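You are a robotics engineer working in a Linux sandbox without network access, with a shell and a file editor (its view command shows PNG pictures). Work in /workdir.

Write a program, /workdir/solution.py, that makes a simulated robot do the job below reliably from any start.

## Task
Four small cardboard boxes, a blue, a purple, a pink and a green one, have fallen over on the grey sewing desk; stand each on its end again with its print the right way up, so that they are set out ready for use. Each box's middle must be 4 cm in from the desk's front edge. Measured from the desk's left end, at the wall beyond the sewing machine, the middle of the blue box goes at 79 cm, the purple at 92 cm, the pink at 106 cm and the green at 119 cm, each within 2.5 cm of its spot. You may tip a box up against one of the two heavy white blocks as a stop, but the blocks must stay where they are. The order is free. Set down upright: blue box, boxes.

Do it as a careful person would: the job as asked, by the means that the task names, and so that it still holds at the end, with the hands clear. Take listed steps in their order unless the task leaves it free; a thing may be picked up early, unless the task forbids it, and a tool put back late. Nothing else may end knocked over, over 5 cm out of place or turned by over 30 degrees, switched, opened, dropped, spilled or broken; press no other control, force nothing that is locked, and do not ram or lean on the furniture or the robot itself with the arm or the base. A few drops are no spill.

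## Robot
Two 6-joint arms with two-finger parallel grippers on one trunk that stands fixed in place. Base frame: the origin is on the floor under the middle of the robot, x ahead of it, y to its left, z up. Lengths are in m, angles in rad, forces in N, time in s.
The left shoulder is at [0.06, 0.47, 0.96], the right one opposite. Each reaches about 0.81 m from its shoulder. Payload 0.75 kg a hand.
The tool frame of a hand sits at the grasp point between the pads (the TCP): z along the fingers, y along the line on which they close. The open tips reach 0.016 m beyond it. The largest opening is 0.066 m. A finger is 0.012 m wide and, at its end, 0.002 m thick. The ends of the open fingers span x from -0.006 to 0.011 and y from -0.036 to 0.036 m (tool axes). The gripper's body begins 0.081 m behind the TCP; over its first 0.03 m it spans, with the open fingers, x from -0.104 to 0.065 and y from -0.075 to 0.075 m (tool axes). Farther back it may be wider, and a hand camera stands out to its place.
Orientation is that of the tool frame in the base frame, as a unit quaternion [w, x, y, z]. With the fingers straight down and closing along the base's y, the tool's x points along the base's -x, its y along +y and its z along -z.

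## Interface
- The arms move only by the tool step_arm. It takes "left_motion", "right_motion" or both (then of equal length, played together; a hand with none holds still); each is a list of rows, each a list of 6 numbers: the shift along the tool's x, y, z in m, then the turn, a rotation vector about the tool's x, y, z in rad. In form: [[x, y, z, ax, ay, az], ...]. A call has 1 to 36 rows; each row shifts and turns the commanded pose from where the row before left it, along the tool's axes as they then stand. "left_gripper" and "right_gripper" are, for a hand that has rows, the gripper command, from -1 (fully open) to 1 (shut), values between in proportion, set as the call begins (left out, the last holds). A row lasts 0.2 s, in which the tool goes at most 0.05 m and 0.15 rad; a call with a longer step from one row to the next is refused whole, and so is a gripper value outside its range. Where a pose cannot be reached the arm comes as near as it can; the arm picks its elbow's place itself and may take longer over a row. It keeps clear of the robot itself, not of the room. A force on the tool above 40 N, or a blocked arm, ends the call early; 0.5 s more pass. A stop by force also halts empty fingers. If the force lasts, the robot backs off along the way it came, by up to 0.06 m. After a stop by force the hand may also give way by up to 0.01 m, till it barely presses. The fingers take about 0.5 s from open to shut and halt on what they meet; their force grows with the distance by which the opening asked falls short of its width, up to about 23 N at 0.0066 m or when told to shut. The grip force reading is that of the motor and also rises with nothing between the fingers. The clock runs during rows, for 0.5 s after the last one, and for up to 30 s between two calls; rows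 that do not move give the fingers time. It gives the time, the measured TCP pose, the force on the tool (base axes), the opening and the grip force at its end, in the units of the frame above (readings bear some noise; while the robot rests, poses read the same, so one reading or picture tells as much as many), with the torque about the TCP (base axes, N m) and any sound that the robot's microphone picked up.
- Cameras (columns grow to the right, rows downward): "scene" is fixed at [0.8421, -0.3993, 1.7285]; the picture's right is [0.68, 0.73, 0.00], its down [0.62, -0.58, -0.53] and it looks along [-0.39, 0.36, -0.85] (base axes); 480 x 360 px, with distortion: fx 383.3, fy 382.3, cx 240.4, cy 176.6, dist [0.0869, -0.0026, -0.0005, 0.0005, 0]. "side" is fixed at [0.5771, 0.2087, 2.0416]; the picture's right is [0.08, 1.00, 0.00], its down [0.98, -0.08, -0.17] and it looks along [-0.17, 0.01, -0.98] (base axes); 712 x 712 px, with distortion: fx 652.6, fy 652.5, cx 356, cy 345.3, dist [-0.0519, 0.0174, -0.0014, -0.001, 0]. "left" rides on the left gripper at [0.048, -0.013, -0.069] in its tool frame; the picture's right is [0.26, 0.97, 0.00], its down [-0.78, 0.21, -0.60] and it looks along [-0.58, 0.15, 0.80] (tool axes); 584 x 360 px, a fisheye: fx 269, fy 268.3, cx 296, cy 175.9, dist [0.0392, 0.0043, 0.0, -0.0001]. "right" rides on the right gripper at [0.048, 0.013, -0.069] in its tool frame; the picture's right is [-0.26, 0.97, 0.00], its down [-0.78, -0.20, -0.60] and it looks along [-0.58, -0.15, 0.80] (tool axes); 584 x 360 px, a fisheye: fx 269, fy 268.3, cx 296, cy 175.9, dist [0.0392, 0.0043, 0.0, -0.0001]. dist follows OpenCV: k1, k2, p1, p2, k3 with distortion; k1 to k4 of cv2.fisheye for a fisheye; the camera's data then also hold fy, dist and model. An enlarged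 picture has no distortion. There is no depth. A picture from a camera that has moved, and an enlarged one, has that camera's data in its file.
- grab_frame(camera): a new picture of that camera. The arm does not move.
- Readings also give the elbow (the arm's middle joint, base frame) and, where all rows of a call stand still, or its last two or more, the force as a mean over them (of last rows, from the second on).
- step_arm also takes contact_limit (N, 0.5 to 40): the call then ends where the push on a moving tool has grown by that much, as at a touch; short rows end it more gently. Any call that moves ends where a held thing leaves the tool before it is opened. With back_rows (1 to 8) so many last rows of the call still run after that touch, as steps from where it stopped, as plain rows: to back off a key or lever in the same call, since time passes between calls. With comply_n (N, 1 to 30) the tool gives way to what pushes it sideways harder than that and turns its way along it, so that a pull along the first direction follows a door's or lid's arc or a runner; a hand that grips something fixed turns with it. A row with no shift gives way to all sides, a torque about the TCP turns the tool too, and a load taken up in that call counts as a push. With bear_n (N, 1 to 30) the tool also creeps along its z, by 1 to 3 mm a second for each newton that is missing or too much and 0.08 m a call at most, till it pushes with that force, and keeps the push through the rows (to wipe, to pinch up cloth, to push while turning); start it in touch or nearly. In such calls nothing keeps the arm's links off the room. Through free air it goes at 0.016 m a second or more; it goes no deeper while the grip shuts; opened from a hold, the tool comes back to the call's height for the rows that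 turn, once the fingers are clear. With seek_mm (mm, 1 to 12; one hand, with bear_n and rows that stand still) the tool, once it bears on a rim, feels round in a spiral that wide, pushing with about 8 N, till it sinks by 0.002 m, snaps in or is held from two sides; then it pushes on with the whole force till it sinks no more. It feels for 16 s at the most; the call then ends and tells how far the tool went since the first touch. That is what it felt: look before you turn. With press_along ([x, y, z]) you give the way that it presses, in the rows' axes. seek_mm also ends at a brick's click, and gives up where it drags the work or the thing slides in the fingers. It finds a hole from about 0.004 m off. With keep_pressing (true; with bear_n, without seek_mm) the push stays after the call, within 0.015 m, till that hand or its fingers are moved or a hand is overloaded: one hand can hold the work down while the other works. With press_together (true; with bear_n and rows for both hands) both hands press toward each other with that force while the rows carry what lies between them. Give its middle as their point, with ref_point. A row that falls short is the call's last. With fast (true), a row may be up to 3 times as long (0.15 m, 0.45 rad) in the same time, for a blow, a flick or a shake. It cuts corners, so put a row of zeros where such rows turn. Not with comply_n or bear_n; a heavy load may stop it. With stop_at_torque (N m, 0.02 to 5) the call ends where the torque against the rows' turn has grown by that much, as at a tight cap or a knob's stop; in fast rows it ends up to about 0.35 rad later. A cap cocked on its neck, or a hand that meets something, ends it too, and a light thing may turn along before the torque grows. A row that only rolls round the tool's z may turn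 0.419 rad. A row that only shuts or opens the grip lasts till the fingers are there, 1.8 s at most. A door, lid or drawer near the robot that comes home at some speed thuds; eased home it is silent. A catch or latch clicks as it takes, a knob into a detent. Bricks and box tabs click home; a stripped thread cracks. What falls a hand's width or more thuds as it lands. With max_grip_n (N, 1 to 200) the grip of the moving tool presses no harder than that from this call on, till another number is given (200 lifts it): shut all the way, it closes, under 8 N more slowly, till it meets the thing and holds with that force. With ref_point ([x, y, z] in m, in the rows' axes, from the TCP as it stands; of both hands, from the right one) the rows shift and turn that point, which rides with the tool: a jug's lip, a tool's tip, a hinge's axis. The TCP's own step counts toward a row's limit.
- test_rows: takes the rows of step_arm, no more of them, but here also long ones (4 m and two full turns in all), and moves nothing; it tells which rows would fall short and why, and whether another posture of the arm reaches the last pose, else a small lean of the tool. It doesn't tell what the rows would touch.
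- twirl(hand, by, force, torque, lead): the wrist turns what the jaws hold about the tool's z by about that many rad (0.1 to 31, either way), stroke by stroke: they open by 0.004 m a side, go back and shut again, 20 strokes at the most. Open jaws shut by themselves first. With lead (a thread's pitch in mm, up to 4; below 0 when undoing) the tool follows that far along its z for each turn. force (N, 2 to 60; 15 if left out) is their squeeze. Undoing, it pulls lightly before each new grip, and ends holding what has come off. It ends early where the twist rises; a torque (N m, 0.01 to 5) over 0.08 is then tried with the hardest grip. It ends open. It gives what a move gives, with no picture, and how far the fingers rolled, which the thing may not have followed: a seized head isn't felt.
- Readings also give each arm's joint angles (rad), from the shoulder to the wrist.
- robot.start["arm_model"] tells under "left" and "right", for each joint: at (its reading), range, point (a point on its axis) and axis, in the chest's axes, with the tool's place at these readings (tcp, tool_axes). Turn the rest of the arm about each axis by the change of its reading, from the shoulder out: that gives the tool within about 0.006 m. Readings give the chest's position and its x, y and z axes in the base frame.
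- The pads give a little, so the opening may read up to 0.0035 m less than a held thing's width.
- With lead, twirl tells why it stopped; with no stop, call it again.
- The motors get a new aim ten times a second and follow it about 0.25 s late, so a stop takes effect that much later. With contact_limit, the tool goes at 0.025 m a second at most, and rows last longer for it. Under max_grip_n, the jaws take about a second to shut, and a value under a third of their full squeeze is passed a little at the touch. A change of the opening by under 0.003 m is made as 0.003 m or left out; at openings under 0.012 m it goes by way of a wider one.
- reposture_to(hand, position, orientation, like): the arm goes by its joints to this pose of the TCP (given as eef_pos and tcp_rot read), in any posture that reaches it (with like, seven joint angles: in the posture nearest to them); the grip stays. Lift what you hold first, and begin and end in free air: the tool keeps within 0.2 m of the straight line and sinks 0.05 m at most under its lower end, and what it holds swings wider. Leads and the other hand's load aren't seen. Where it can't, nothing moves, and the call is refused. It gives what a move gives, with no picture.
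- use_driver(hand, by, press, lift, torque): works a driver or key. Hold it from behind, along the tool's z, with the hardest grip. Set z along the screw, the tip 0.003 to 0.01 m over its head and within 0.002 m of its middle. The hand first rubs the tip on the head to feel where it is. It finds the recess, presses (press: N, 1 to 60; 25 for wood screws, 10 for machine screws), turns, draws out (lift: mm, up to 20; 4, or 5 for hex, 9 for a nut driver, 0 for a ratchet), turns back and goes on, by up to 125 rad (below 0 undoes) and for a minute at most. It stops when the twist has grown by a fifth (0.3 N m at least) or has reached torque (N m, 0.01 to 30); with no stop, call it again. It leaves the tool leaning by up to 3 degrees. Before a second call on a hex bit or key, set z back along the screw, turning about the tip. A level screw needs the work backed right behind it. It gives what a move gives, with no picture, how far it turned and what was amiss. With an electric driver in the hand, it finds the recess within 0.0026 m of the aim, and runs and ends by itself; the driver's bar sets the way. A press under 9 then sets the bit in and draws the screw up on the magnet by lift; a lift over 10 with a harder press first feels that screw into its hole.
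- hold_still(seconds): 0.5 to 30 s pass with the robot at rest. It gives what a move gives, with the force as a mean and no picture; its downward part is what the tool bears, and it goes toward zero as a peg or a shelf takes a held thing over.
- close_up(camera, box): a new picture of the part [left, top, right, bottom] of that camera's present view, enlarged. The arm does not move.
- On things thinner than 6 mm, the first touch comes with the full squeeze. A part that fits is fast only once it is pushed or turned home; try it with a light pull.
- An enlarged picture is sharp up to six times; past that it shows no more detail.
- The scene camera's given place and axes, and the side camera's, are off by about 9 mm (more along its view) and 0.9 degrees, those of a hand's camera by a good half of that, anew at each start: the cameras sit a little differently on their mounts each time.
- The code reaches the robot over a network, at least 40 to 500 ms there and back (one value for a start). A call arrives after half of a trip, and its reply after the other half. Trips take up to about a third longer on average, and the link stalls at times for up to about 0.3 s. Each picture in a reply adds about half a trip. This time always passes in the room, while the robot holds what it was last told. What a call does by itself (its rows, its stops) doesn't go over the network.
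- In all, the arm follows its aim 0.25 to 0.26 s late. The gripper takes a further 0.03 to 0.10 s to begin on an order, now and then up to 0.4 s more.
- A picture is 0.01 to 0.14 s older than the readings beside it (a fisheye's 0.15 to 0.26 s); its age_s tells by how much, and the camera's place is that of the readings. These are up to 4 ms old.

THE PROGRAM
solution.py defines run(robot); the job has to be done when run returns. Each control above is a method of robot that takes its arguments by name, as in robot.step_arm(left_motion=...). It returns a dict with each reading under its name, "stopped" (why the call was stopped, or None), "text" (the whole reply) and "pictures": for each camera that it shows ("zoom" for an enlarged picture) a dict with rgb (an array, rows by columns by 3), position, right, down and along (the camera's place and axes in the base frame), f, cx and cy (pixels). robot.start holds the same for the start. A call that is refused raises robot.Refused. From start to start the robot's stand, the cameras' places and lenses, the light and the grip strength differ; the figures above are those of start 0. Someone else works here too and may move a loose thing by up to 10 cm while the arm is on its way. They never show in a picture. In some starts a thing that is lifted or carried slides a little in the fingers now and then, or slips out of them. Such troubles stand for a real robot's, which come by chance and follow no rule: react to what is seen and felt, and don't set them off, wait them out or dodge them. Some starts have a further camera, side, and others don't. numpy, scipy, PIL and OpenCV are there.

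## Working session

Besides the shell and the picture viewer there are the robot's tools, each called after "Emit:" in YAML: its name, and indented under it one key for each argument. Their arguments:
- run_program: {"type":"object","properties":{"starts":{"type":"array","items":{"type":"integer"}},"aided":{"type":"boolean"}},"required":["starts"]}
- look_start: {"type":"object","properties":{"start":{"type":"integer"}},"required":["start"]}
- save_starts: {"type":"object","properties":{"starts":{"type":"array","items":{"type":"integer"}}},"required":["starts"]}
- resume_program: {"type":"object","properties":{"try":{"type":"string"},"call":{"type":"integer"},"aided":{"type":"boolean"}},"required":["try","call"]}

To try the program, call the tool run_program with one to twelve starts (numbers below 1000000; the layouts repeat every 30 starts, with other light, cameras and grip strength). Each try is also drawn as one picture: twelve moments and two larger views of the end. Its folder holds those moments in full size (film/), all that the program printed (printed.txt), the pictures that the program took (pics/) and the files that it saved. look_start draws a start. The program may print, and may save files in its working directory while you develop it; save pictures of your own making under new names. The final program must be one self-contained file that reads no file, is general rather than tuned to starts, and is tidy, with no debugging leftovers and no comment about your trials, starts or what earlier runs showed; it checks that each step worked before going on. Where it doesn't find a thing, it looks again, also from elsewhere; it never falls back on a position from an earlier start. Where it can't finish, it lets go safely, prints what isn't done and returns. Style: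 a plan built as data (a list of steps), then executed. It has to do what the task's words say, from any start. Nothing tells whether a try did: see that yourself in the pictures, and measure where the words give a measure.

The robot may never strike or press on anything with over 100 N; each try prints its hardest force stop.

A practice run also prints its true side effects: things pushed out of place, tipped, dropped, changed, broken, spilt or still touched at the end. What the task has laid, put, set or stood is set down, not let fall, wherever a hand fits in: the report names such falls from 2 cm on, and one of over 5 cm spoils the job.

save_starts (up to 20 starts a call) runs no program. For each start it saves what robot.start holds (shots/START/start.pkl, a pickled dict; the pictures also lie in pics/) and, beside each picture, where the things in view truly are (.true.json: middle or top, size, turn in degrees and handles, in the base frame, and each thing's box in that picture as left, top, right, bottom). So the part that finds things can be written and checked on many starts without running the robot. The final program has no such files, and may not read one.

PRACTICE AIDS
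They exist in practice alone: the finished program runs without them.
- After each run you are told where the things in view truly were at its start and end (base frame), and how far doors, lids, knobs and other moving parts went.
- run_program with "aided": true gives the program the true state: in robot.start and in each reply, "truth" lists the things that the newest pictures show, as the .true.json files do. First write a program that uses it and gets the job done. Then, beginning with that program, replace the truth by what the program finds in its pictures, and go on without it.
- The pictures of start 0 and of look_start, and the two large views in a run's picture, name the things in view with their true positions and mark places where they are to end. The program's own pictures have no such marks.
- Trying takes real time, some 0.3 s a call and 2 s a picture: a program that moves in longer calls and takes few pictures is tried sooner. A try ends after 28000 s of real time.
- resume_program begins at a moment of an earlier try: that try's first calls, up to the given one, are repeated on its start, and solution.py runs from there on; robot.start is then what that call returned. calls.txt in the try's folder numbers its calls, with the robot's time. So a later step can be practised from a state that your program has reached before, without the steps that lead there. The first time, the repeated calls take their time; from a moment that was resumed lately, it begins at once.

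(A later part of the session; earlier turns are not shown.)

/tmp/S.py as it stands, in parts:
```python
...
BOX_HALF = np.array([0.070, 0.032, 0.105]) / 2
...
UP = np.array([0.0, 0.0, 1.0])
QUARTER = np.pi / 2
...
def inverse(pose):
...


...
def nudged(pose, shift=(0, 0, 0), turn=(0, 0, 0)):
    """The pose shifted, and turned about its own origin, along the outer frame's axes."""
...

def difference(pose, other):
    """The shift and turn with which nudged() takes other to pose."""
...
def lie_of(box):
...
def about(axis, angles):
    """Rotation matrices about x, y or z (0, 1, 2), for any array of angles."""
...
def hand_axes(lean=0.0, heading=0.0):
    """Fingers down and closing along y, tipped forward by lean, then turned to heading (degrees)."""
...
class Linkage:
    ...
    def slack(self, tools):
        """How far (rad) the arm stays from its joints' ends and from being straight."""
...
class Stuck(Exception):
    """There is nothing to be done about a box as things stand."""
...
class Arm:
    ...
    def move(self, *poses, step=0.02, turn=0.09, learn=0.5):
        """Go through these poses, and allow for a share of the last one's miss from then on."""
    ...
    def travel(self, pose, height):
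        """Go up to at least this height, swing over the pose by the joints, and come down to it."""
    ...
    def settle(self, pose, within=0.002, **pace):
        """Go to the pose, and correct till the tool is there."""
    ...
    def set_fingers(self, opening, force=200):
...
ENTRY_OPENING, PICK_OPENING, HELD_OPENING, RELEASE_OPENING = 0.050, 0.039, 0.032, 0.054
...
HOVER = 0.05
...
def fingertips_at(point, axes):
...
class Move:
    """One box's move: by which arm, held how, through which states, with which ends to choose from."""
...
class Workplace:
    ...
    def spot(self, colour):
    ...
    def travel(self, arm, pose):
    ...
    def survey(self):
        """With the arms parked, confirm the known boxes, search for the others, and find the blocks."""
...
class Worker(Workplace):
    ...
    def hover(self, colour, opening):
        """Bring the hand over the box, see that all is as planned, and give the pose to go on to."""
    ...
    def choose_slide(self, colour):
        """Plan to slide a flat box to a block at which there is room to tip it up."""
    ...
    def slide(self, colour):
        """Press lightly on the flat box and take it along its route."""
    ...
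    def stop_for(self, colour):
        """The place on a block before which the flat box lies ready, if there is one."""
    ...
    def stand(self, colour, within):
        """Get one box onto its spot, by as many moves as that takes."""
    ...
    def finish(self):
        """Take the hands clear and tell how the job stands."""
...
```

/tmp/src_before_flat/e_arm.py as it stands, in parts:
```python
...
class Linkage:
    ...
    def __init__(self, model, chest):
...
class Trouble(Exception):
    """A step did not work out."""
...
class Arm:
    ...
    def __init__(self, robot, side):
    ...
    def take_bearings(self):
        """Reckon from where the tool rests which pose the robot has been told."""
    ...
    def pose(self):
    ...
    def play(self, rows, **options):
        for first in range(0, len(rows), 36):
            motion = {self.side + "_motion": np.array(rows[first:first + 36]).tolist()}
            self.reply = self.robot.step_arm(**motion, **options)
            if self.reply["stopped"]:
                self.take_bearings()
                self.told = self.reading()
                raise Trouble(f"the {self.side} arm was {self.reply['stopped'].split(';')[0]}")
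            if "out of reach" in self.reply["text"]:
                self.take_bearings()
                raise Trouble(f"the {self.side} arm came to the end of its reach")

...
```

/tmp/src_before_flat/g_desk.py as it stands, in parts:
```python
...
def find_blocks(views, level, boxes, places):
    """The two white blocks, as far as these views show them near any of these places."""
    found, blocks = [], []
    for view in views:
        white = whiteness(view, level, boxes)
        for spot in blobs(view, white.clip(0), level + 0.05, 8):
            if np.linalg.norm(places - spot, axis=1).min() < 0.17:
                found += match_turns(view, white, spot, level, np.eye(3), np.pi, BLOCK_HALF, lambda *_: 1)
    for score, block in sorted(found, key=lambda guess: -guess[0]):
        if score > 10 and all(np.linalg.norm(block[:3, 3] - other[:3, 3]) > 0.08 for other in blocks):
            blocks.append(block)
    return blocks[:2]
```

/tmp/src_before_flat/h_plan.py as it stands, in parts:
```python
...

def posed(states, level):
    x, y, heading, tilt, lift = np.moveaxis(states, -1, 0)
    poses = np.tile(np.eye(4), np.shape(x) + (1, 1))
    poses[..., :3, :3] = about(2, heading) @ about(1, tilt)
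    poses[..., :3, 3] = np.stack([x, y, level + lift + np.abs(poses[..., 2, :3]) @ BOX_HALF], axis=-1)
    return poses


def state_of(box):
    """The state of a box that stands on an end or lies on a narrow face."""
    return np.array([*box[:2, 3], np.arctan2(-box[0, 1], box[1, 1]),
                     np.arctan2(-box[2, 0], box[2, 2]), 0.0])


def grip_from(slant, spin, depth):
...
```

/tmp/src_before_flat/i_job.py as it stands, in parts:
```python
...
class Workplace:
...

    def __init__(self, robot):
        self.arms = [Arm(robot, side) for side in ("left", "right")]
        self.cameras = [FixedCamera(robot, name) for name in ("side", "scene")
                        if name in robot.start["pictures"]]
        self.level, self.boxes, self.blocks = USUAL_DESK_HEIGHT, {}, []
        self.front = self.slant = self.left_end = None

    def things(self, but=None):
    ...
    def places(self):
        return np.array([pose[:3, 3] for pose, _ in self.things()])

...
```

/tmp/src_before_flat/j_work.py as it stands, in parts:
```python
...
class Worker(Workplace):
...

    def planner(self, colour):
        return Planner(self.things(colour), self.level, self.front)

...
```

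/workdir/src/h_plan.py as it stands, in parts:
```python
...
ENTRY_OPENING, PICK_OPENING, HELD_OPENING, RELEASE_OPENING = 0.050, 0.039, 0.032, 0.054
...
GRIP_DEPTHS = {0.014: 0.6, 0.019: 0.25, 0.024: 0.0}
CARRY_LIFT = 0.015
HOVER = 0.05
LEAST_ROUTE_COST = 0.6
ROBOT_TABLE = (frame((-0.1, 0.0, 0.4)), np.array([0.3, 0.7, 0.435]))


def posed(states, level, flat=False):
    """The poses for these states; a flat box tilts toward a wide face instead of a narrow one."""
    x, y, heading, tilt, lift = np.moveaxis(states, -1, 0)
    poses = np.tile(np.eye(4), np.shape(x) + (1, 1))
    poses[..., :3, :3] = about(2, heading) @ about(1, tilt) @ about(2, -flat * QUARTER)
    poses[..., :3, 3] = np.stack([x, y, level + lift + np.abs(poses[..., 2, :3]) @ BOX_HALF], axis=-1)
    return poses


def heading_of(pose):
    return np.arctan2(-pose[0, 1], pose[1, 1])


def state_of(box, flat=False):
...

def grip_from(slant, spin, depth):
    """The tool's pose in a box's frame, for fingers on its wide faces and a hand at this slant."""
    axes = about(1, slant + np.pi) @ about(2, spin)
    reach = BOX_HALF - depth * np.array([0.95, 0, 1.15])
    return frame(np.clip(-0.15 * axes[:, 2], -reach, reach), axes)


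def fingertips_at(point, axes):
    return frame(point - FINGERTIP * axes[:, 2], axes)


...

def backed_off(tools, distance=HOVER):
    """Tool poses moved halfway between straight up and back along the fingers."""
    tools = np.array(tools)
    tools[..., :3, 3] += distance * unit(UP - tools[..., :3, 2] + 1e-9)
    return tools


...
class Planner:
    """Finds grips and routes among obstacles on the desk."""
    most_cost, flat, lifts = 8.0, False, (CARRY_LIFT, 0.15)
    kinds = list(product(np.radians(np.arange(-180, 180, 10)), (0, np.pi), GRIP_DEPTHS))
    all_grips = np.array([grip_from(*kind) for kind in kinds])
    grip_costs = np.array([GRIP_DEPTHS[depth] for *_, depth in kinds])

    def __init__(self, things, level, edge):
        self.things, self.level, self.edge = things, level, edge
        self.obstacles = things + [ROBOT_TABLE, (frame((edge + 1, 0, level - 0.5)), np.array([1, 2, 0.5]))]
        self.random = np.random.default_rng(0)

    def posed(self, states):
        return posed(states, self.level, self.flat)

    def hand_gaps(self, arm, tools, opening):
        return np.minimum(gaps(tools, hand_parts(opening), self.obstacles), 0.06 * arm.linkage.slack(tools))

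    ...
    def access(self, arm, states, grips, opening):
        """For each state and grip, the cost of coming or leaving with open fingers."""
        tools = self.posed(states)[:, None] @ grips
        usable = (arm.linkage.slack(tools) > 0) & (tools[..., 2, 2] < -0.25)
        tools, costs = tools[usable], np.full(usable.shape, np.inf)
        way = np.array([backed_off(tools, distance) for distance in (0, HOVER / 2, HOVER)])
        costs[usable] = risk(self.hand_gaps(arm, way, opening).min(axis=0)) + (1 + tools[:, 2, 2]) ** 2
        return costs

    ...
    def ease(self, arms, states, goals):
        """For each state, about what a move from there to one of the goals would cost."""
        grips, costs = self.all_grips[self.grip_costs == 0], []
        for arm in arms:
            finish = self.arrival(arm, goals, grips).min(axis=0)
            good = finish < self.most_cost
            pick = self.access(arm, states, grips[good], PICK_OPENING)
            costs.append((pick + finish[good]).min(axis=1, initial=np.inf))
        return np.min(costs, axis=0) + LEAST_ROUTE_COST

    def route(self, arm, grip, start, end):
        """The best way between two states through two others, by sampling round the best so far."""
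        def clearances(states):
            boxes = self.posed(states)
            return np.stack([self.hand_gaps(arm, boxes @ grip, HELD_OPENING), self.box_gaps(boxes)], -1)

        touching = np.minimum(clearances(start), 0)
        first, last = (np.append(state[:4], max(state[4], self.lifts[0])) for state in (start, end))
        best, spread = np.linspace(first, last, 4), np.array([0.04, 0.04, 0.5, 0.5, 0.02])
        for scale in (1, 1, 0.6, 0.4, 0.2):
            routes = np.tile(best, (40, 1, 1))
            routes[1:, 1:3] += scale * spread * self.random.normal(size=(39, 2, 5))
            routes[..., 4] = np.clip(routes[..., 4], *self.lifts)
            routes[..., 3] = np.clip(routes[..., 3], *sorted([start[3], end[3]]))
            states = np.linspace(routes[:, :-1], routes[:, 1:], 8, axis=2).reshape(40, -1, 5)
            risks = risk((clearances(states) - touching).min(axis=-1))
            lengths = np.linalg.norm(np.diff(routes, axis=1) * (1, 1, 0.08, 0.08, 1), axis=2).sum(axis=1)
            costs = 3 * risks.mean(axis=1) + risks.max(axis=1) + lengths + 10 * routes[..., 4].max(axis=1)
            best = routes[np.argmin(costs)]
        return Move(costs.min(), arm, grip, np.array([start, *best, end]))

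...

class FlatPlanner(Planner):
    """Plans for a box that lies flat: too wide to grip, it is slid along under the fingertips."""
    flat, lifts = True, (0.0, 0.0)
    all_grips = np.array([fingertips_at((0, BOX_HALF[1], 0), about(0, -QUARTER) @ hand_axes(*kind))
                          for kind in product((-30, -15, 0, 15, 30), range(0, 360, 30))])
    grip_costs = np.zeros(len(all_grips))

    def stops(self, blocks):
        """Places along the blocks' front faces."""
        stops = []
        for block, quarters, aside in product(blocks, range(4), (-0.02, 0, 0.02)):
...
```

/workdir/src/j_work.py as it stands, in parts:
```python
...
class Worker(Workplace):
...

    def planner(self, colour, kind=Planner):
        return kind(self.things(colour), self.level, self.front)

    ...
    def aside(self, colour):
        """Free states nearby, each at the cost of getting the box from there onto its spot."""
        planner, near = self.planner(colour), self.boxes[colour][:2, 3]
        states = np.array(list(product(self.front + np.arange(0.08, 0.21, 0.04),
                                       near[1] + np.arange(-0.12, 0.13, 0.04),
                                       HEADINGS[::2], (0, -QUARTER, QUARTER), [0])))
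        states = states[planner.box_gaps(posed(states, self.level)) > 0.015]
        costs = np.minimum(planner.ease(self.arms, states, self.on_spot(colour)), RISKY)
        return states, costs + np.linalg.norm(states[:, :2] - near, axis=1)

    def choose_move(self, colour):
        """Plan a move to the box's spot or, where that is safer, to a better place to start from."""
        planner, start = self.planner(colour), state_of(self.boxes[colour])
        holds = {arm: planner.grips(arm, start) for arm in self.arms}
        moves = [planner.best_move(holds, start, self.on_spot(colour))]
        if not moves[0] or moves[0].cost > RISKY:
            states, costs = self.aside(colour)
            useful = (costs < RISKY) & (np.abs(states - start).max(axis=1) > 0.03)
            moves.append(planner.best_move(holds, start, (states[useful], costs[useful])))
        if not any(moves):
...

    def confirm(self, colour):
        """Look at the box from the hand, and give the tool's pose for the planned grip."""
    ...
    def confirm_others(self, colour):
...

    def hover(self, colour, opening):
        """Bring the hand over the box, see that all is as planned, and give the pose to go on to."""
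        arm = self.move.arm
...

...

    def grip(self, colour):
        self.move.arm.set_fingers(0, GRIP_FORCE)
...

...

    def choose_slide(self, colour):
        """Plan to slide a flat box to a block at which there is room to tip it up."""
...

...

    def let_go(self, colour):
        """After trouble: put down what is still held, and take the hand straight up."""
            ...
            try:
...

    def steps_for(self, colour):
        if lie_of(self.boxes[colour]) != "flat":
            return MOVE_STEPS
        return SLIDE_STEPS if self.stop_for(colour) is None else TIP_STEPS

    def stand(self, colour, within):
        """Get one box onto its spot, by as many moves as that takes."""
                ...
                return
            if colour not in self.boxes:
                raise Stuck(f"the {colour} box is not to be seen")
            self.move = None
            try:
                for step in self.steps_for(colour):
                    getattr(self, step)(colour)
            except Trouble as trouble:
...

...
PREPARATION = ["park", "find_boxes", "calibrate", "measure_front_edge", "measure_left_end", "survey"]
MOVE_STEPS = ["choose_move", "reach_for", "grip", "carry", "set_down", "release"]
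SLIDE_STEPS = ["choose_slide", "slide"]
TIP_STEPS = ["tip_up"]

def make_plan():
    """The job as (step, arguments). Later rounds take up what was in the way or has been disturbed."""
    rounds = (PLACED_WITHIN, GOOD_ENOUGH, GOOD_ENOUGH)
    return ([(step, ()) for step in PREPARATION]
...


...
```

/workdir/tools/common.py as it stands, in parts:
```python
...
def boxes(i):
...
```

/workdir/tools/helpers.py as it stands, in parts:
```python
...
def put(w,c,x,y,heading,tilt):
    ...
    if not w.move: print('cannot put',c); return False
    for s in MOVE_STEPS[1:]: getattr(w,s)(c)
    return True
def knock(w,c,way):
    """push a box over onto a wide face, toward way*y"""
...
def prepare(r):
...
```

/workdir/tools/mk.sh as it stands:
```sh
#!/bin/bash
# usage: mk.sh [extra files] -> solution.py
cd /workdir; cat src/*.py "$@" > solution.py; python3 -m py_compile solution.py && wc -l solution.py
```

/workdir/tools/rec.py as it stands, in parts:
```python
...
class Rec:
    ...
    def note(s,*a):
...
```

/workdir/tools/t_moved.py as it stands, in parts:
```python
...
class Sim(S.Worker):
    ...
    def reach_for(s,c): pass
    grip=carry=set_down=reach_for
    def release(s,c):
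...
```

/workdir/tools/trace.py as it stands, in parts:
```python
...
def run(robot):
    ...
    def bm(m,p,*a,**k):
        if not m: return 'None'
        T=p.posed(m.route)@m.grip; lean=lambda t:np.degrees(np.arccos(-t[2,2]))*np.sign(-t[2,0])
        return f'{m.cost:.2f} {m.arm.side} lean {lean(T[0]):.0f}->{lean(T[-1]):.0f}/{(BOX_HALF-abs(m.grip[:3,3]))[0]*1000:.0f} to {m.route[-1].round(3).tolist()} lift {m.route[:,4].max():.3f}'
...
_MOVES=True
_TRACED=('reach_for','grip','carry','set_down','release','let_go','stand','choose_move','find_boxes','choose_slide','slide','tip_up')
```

```bash
cd /workdir && cat > tools/x_tip.py <<'E'

# ---- dev: tipping variants
def _way(stop,lean,spin,h,p0,p1,upto):
    A=np.radians([0,*range(0,upto+1,4)]); P=[-0.017,*(p0+(p1-p0)*A[1:]/QUARTER)]
    tips=[about(1,a)@(p-2*BOX_HALF[2],0,h)-(2*BOX_HALF[1]*np.sin(a),0,0) for a,p in zip(A,P)]
    return stop@np.array([fingertips_at(t,hand_axes(lean)@about(2,spin)) for t in tips])
def _real_run(r):
    w=prepare(r); w.stand('blue',0.01) if False else None
    put(w,'blue',w.front+0.05,w.spot('blue')[1]+0.08,90,0); w.survey(); c='purple'
    put(w,c,w.front+0.13,w.boxes[c][1,3]+0.0,0,-90); w.survey(); knock(w,c,1); w.survey()
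    tr=lambda:[(t['centre'],t.get('tilt')) for t in r.truth if t.get('centre',[0,0,0])[0]>0.42 and t['centre'][1]>0.02 and t['name'] in('salt block','fabric dye box')]
    for _ in range(2):
        if w.stop_for(c) is None: w.choose_slide(c); w.slide(c); w.survey()
    arm=w.arms[0]
    for lean,spin,h,p0,p1,upto in _VARIANTS:
        if lie_of(w.boxes[c])!='flat': break
        stop=w.stop_for(c)
        if stop is None: w.choose_slide(c); w.slide(c); w.survey(); stop=w.stop_for(c)
        T=_way(stop,lean,spin*np.pi,h,p0,p1,upto); w.move=Move(0,arm,inverse(w.boxes[c])@T[0],None)
        if arm.linkage.slack(T).min()<0: r.note('TIP unreachable',lean,spin); continue
        T[:,:3,3]+=difference(w.hover(c,PICK_OPENING),T[0])[0]; arm.settle(T[0],step=0.008)
        r.note('TIP',lean,spin,h,p0,p1,tr())
        for part in (T[1:2],T[2:5],T[5:9],T[9:14],T[14:19],T[19:]):
            if len(part): m=arm.move(*part,step=0.005,learn=0); r.note('TIP   ',np.round(m[0]*1000),tr())
        if upto<80: arm.move(*T[::-1],step=0.005,learn=0)
        arm.move(nudged(arm.aim,HOVER*UP),step=0.008,learn=0); r.note('TIP end',tr()); w.survey()
    w.finish()
_VARIANTS=[(35,0,0.02,0.003,0.008,28),(35,0,0.01,0.003,0.008,28),(15,1,0.012,0.003,0.008,28),(24,1,0.012,0.003,0.008,28),(24,0,0.012,0.003,0.008,28),(45,0,0.012,0.0,0.012,28),(35,0,0.015,0.003,0.008,88)]
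E
tools/mk.sh tools/rec.py tools/trace.py tools/helpers.py tools/x_tip.py
```

```text
1742 solution.py
```

Emit:
run_program:
  starts: [21]
  aided: true

```text
start 21: the program ran to its end; ended at 540 s after 275 calls; force stops 0; side effects: salt block was pushed out of place; picture: runs/019_start21/film.png
truly, at the start (base frame, m): fabric dye box middle [0.487, 0.126, 0.755], turned 92.0 degrees; desk front top [0.42, 0.18, 0.72], turned -90.0 degrees; fabric dye box middle [0.489, -0.13, 0.755], turned 88.0 degrees; fabric dye box middle [0.49, 0.07, 0.755], turned 159.0 degrees; colour sheets box middle [0.49, -0.07, 0.755], turned -167.0 degrees; salt block middle [0.59, 0.1, 0.75], turned -90.0 degrees; salt block middle [0.59, -0.1, 0.75], turned -90.0 degrees; clothes peg middle [0.585, 0.179, 0.725], turned -74.0 degrees; clothes peg jaw middle [0.594, 0.18, 0.725], turned to -0.0 degrees (shut 0.0, open 18.0)
truly, at the end (base frame, m): fabric dye box middle [0.342, 0.281, 0.772], turned 90.0 degrees; desk front top [0.42, 0.18, 0.72], turned -90.0 degrees; fabric dye box middle [0.489, -0.13, 0.755], turned 88.0 degrees; fabric dye box middle [0.572, 0.092, 0.736], turned 90.0 degrees; colour sheets box middle [0.49, -0.07, 0.755], turned -167.0 degrees
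truly, parts that move: clothes peg jaw turns from 0 (shut) to 18 (open) degrees: -0 at the start, -0 to -0 on the way, -0 at the end; clothes peg jaw turns from 0 (shut) to 18 (open) degrees: -0 at the start, -0 to -0 on the way, -0 at the end; right sewing drawer slides from 0 (shut) to 360 (open) mm: 0 at the start, 0 to 0 on the way, 0 at the end; clothes peg jaw turns from 0 (shut) to 18 (open) degrees: -0 at the start, -0 to -0 on the way, -0 at the end; clothes peg jaw turns from 0 (shut) to 18 (open) degrees: -0 at the start, -0 to -0 on the way, -0 at the end; contact plate of the iron dock slides from 0 (shut) to 4 (open) mm: -0 at the start, -0 to -0 on the way, -0 at the end; stitch dial turns from 0 (shut) to 180 (open) degrees: 0 at the start, 0 to 0 on the way, 0 at the end; clutch dial turns from 0 (shut) to 90 (open) degrees: 0 at the start, 0 to 0 on the way, 0 at the end
not done: blue, purple, green, pink
```

```bash
cd /workdir && grep -E "TIP|TROUBLE|Error" runs/019_start21/notes.txt | cut -c1-150
```

```text
[166] TIP 35 0 0.02 0.003 0.008 [([0.502, 0.113, 0.736], 90), ([0.59, 0.1, 0.75], 0)]
[167] TIP    [2. 2. 2.] [([0.515, 0.112, 0.736], 90), ([0.597, 0.1, 0.75], 0)]
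[168] TIP    [-3. -3.  2.] [([0.515, 0.112, 0.736], 90), ([0.598, 0.1, 0.75], 0)]
[169] TIP    [-1. -1.  2.] [([0.515, 0.112, 0.736], 90), ([0.598, 0.1, 0.75], 0)]
[171] TIP end [([0.516, 0.109, 0.736], 90), ([0.6, 0.099, 0.75], 0)]
[182] TIP 35 0 0.01 0.003 0.008 [([0.516, 0.109, 0.736], 90), ([0.6, 0.099, 0.75], 0)]
[183] TIP    [4. 2. 3.] [([0.521, 0.109, 0.736], 90), ([0.603, 0.099, 0.75], 0)]
[184] TIP    [1. 2. 2.] [([0.522, 0.109, 0.736], 90), ([0.604, 0.099, 0.75], 0)]
[185] TIP    [ 0. -0.  2.] [([0.521, 0.109, 0.736], 90), ([0.604, 0.099, 0.75], 0)]
[187] TIP end [([0.526, 0.104, 0.736], 90), ([0.61, 0.098, 0.75], 0)]
[199] TIP 15 1 0.012 0.003 0.008 [([0.526, 0.104, 0.736], 90), ([0.61, 0.098, 0.75], 0)]
[200] TIP    [3. 2. 2.] [([0.535, 0.105, 0.736], 90), ([0.617, 0.098, 0.75], 0)]
[201] TIP    [1. 1. 1.] [([0.535, 0.105, 0.736], 90), ([0.617, 0.098, 0.75], 0)]
[202] TIP    [ 0. -1.  1.] [([0.535, 0.105, 0.736], 90), ([0.617, 0.098, 0.75], 0)]
[204] TIP end [([0.538, 0.101, 0.736], 90), ([0.621, 0.097, 0.75], 0)]
[216] TIP 24 1 0.012 0.003 0.008 [([0.538, 0.101, 0.736], 90), ([0.621, 0.097, 0.75], 0)]
[217] TIP    [3. 0. 2.] [([0.545, 0.101, 0.736], 90), ([0.627, 0.097, 0.75], 0)]
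[218] TIP    [ 1.  0. -0.] [([0.545, 0.101, 0.736], 90), ([0.628, 0.097, 0.75], 0)]
[219] TIP    [ 1. -2.  0.] [([0.545, 0.101, 0.736], 90), ([0.628, 0.097, 0.75], 0)]
[221] TIP end [([0.541, 0.099, 0.736], 90), ([0.63, 0.096, 0.75], 0)]
[232] TIP 24 0 0.012 0.003 0.008 [([0.541, 0.099, 0.736], 90), ([0.63, 0.096, 0.75], 0)]
[233] TIP    [5. 2. 2.] [([0.55, 0.099, 0.736], 90), ([0.633, 0.096, 0.75], 0)]
[234] TIP    [2. 1. 3.] [([0.552, 0.099, 0.736], 90), ([0.634, 0.096, 0.75], 0)]
[235] TIP    [ 0. -1.  1.] [([0.552, 0.099, 0.736], 90), ([0.634, 0.096, 0.75], 0)]
[237] TIP end [([0.556, 0.094, 0.736], 90), ([0.64, 0.094, 0.75], 0)]
[248] TIP 45 0 0.012 0.0 0.012 [([0.556, 0.094, 0.736], 90), ([0.64, 0.094, 0.75], 0)]
[249] TIP    [3. 2. 1.] [([0.562, 0.096, 0.736], 90), ([0.644, 0.094, 0.75], 0)]
[250] TIP    [-1.  2.  0.] [([0.563, 0.096, 0.736], 90), ([0.645, 0.094, 0.75], 0)]
[251] TIP    [-1.  0.  1.] [([0.563, 0.096, 0.736], 90), ([0.646, 0.094, 0.75], 0)]
[253] TIP end [([0.567, 0.092, 0.736], 90), ([0.649, 0.093, 0.75], 0)]
[265] TIP 35 0 0.015 0.003 0.008 [([0.567, 0.092, 0.736], 90), ([0.649, 0.093, 0.75], 0)]
[266] TIP    [5. 0. 3.] [([0.571, 0.092, 0.736], 90), ([0.653, 0.093, 0.75], 0)]
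[267] TIP    [ 2. -1.  1.] [([0.572, 0.092, 0.736], 90), ([0.654, 0.093, 0.75], 0)]
[268] TIP    [ 2. -2.  2.] [([0.572, 0.092, 0.736], 90), ([0.654, 0.093, 0.75], 0)]
[269] TIP    [ 2. -1.  2.] [([0.572, 0.092, 0.736], 90), ([0.654, 0.093, 0.75], 0)]
[270] TIP    [ 2. -2.  3.] [([0.572, 0.092, 0.736], 90), ([0.654, 0.093, 0.75], 0)]
[271] TIP    [ 3. -1.  2.] [([0.572, 0.092, 0.736], 90), ([0.654, 0.093, 0.75], 0)]
[272] TIP end [([0.572, 0.092, 0.736], 90), ([0.654, 0.093, 0.75], 0)]
```

```bash
cd /workdir && rm -rf /tmp/src_with_flat && cp -r src /tmp/src_with_flat && python3 - <<'E'
def cut(s,a,b):
    i=s.index(a); j=s.index(b,i) if b else len(s); return s[:i]+s[j:]
def rep(s,a,b):
    assert s.count(a)>=1,a; return s.replace(a,b)
p='src/h_plan.py'; s=open(p).read()
s=rep(s,'''def posed(states, level, flat=False):
    """The poses for these states; a flat box tilts toward a wide face instead of a narrow one."""
''','''def posed(states, level):
''')
s=rep(s," @ about(2, -flat * QUARTER)","")
s=cut(s,"def heading_of(pose):","def grip_from(")
s=rep(s,"def grip_from(",'''def state_of(box):
    heading, tilt = np.arctan2(-box[0, 1], box[1, 1]), np.arctan2(-box[2, 0], box[2, 2])
    return np.array([*box[:2, 3], heading, tilt, 0.0])


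def grip_from(''')
s=cut(s,"def fingertips_at(","def backed_off(")
s=cut(s,"\n\nclass FlatPlanner",None)
s=rep(s,"    most_cost, flat, lifts = 8.0, False, (CARRY_LIFT, 0.15)\n","")
s=rep(s,"self.most_cost","MOST_COST")
s=rep(s,"CARRY_LIFT = 0.015\n","LEAST_LIFT, MOST_LIFT = 0.015, 0.15\n")
s=rep(s,"LEAST_ROUTE_COST = 0.6\n","LEAST_ROUTE_COST, MOST_COST = 0.6, 8.0\n")
s=rep(s,"self.lifts[0]","LEAST_LIFT"); s=rep(s,"*self.lifts","LEAST_LIFT, MOST_LIFT")
s=cut(s,"    def posed(self, states):","    def hand_gaps(")
s=rep(s,"self.posed(states)","posed(states, self.level)")
open(p,'w').write(s)

p='src/j_work.py'; s=open(p).read()
s=rep(s,'''    def planner(self, colour, kind=Planner):
        return kind(''','''    def planner(self, colour):
        return Planner(''')
s=rep(s,'''        planner, start = self.planner(colour), state_of(self.boxes[colour])
        holds''','''        if colour not in self.boxes:
            raise Stuck(f"the {colour} box is not to be seen")
        if lie_of(self.boxes[colour]) == "flat":
            raise Stuck(f"the {colour} box lies flat, too wide for the fingers")
        planner, start = self.planner(colour), state_of(self.boxes[colour])
        holds''')
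s=cut(s,"    def hover(self, colour, opening):","    def grip(self")
s=rep(s,"    def grip(self",'''    def hover(self, colour):
        """Bring the open hand over the box, and see that all is as planned."""
        arm = self.move.arm
        arm.set_fingers(ENTRY_OPENING)
        self.travel(arm, backed_off(self.boxes[colour] @ self.move.grip, 2 * HOVER))
        arm.settle(backed_off(self.confirm(colour), HOVER + 0.005), 0.003)
        self.confirm_others(colour)

    def reach_for(self, colour):
        """Bring the fingers round the box, narrowing them on the way to spare its neighbours."""
        arm, tool = self.move.arm, self.confirm(colour)
        depth = (BOX_HALF - np.abs(self.move.grip[:3, 3]))[[0, 2]].min()
        arm.settle(backed_off(tool, depth + 0.02))
        arm.move(backed_off(tool, depth), step=0.006)
        arm.set_fingers(PICK_OPENING)
        arm.settle(tool, 0.003, step=0.006)

    def grip(self''')
s=cut(s,"    def choose_slide(","    def let_go(")
s=cut(s,"    def steps_for(","    def stand(")
s=rep(s,'''            if colour not in self.boxes:
                raise Stuck(f"the {colour} box is not to be seen")
            self.move = None
            try:
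                for step in self.steps_for(colour):
''','''            self.choose_move(colour)
            try:
                for step in MOVE_STEPS:
''')
s=rep(s,'MOVE_STEPS = ["choose_move", "reach_for",','MOVE_STEPS = ["hover", "reach_for",')
s=cut(s,"SLIDE_STEPS =","\n\ndef make_plan")
open(p,'w').write(s)
p='tools/helpers.py'; s=open(p).read(); s=s.replace("MOVE_STEPS[1:]","MOVE_STEPS"); open(p,'w').write(s)
p='tools/trace.py'; s=open(p).read(); s=s.replace("p.posed(m.route)","posed(m.route,p.level)").replace(",'choose_slide','slide','tip_up')",",'hover')"); open(p,'w').write(s)
p='tools/t_moved.py'; s=open(p).read(); s=s.replace("grip=carry=set_down=reach_for","hover=grip=carry=set_down=reach_for"); open(p,'w').write(s)
E
sed -n '/def let_go/,$p' src/j_work.py; cat tools/dev.py; tools/mk.sh tools/rec.py; OMP_NUM_THREADS=1 python3 tools/t_moved.py 0 12
```

```text
    def let_go(self, colour):
        """After trouble: put down what is still held, and take the hand straight up."""
        arm = self.move.arm
        if self.move.holding and abs(arm.opening - HELD_OPENING) < 0.005:
            try:
                self.check_hold(colour)
                self.plan_onward(colour, self.aside(colour))
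                self.carry(colour)
                self.set_down(colour)
            except Trouble:
                box = arm.pose @ inverse(self.move.grip)
                with suppress(Trouble):
                    arm.move(nudged(arm.pose, (self.level + half_height(box) - box[2, 3]) * UP),
                             step=0.004, learn=0)
        if self.move.holding:
            self.boxes.pop(colour, None)
            if arm.opening > 0.01:
                arm.set_fingers(RELEASE_OPENING)
        arm.move(nudged(arm.aim, HOVER * UP), step=0.008, learn=0)

    def stand(self, colour, within):
        """Get one box onto its spot, by as many moves as that takes."""
        for _ in range(6):
            if self.is_placed(colour, within):
                return
            self.choose_move(colour)
            try:
                for step in MOVE_STEPS:
                    getattr(self, step)(colour)
            except Trouble as trouble:
                print(f"{trouble}; looking again")
                self.let_go(colour)
            self.survey()

    def finish(self):
        """Take the hands clear and tell how the job stands."""
        with suppress(Trouble):
            self.park()
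        left = [colour for colour in ORDER if not self.is_placed(colour, GOOD_ENOUGH)]
        print("not done: " + ", ".join(left) if left else "all four boxes stand on their spots")


# ---------------------------------------------------------------- the plan

# The outer box of each pair goes first, which makes room for the hand at the inner one.
ORDER = ("blue", "purple", "green", "pink")
PREPARATION = ["park", "find_boxes", "calibrate", "measure_front_edge", "measure_left_end", "survey"]
MOVE_STEPS = ["hover", "reach_for", "grip", "carry", "set_down", "release"]


def make_plan():
    """The job as (step, arguments). Later rounds take up what was in the way or has been disturbed."""
    rounds = (PLACED_WITHIN, GOOD_ENOUGH, GOOD_ENOUGH)
    return ([(step, ()) for step in PREPARATION]
            + [("stand", (colour, within)) for within in rounds for colour in ORDER])


def execute(worker, step, arguments):
    """Do a step, again if it goes wrong; tell whether the job can go on."""
    for _ in range(3):
        try:
            getattr(worker, step)(*arguments)
            return True
        except Stuck as stuck:
            print(stuck)
            return True
        except Trouble as trouble:
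            print(trouble)
    return False


def run(robot):
    worker = Worker(robot)
    for step, arguments in make_plan():
        if not execute(worker, step, arguments):
            break
    worker.finish()
import glob, sys, types, pickle, json, time
sys.path.insert(0,'/workdir/tools')
import numpy as np, cv2
from mont import mont
from logs import *
np.set_printoptions(precision=3,suppress=True,linewidth=200)
def source(): return '\n'.join(open(f).read() for f in sorted(glob.glob('/workdir/src/*.py')))
S=types.ModuleType('S'); sys.modules['S']=S; open('/tmp/S.py','w').write(source()); exec(compile(source(),'/tmp/S.py','exec'),S.__dict__)
def desk_of(truth):
    d=[t for t in truth if t['name']=='desk front'][0]['top']; return d[0]-0.13,d[1]+0.81
def start_boxes(ex,ey):
    L=S.LIES['on its side'][0]
    return {c:S.resting(ex+x,ey-y,S.spun(np.radians(a),L),0.72) for c,x,y,a in(('blue',0.197,0.864,2),('purple',0.2,0.92,0),('pink',0.2,1.06,0),('green',0.199,1.12,0))}
def start_blocks(ex,ey): return [(S.resting(ex+0.3,ey-y,np.eye(3),0.72,S.BLOCK_HALF),S.BLOCK_HALF) for y in(0.89,1.09)]
def overlay(view,boxes,k=2,fixed=()):
    im=cv2.resize(np.clip(view.rgb[:,:,::-1],0,255).astype(np.uint8),None,fx=k,fy=k)
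    for c,b in boxes.items():
        pts,n,f,_=S.find_borders(view,c,b,S.bodies_of(boxes,c)+list(fixed),2)
        P=S.apply(b,S.outline(c)[0]); vis=view.cover(S.unit(P-view.eye),[(b,S.BOX_HALF*0.998)])>np.linalg.norm(P-view.eye,axis=1)
        for u in view.project(P[vis]): cv2.circle(im,tuple(np.int32(np.clip((u+.5)*k,-99,9999))),1,(0,0,255),-1)
        for u in view.project(S.apply(b,pts)): cv2.circle(im,tuple(np.int32((u+.5)*k)),1,(0,255,255),-1)
    return im
class Fake:
    def __init__(s,start): s.start=start; s.next=None
    def grab_frame(s,camera): return s.next
def hand_views(n,s,tags=('view',)):
    st,log=rec(n,s); f=Fake(st); A={h:S.Arm(f,h) for h in('left','right')}; out=[]
    for tag,name,k,rep in log:
        if 'left_eef_pos' in rep:
            for a in A.values(): a.reply=rep
        if name=='grab_frame' and k['camera'] in A and tag in tags:
            f.next=rep; out.append((A[k['camera']],A[k['camera']].look(),tag))
    return st,log,A,out
1534 solution.py
ok 12 of 12 costly 0 staged 3
```

```bash
cd /workdir && python3 - <<'E'
def rep(s,a,b):
    assert s.count(a)==1,a; return s.replace(a,b)
p='src/e_arm.py'; s=open(p).read()
s=rep(s,'''            self.reply = self.robot.step_arm(**motion, **options)
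''','''            try:
                self.reply = self.robot.step_arm(**motion, **options)
            except self.robot.Refused as refusal:
                self.take_bearings()
                raise Trouble(f"the {self.side} arm refused a move: {refusal}") from refusal
''')
open(p,'w').write(s)
p='src/i_job.py'; s=open(p).read()
s=rep(s,"np.array([pose[:3, 3] for pose, _ in self.things()])","np.reshape([pose[:3, 3] for pose, _ in self.things()], (-1, 3))")
open(p,'w').write(s)
p='src/g_desk.py'; s=open(p).read()
s=rep(s,"axis=1).min() < 0.17","axis=1).min(initial=1) < 0.17")
open(p,'w').write(s)
p='src/j_work.py'; s=open(p).read()
s=rep(s,'''        except Trouble as trouble:
            print(trouble)
''','''        except (Trouble, worker.robot.Refused) as trouble:
            print(trouble)
''')
open(p,'w').write(s)
p='src/i_job.py'; s=open(p).read()
s=rep(s,'''    def __init__(self, robot):
''','''    def __init__(self, robot):
        self.robot = robot
''')
open(p,'w').write(s)
E
cat > tools/x_noside.py <<'E'

# ---- dev: pretend that there is no side camera
_with_side=_real_run
def _real_run(r):
    r.start=dict(r.start); r.start['pictures']={k:v for k,v in r.start['pictures'].items() if k!='side'}
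    _with_side(r)
E
tools/mk.sh tools/rec.py tools/trace.py tools/x_noside.py
```

```text
1600 solution.py
```

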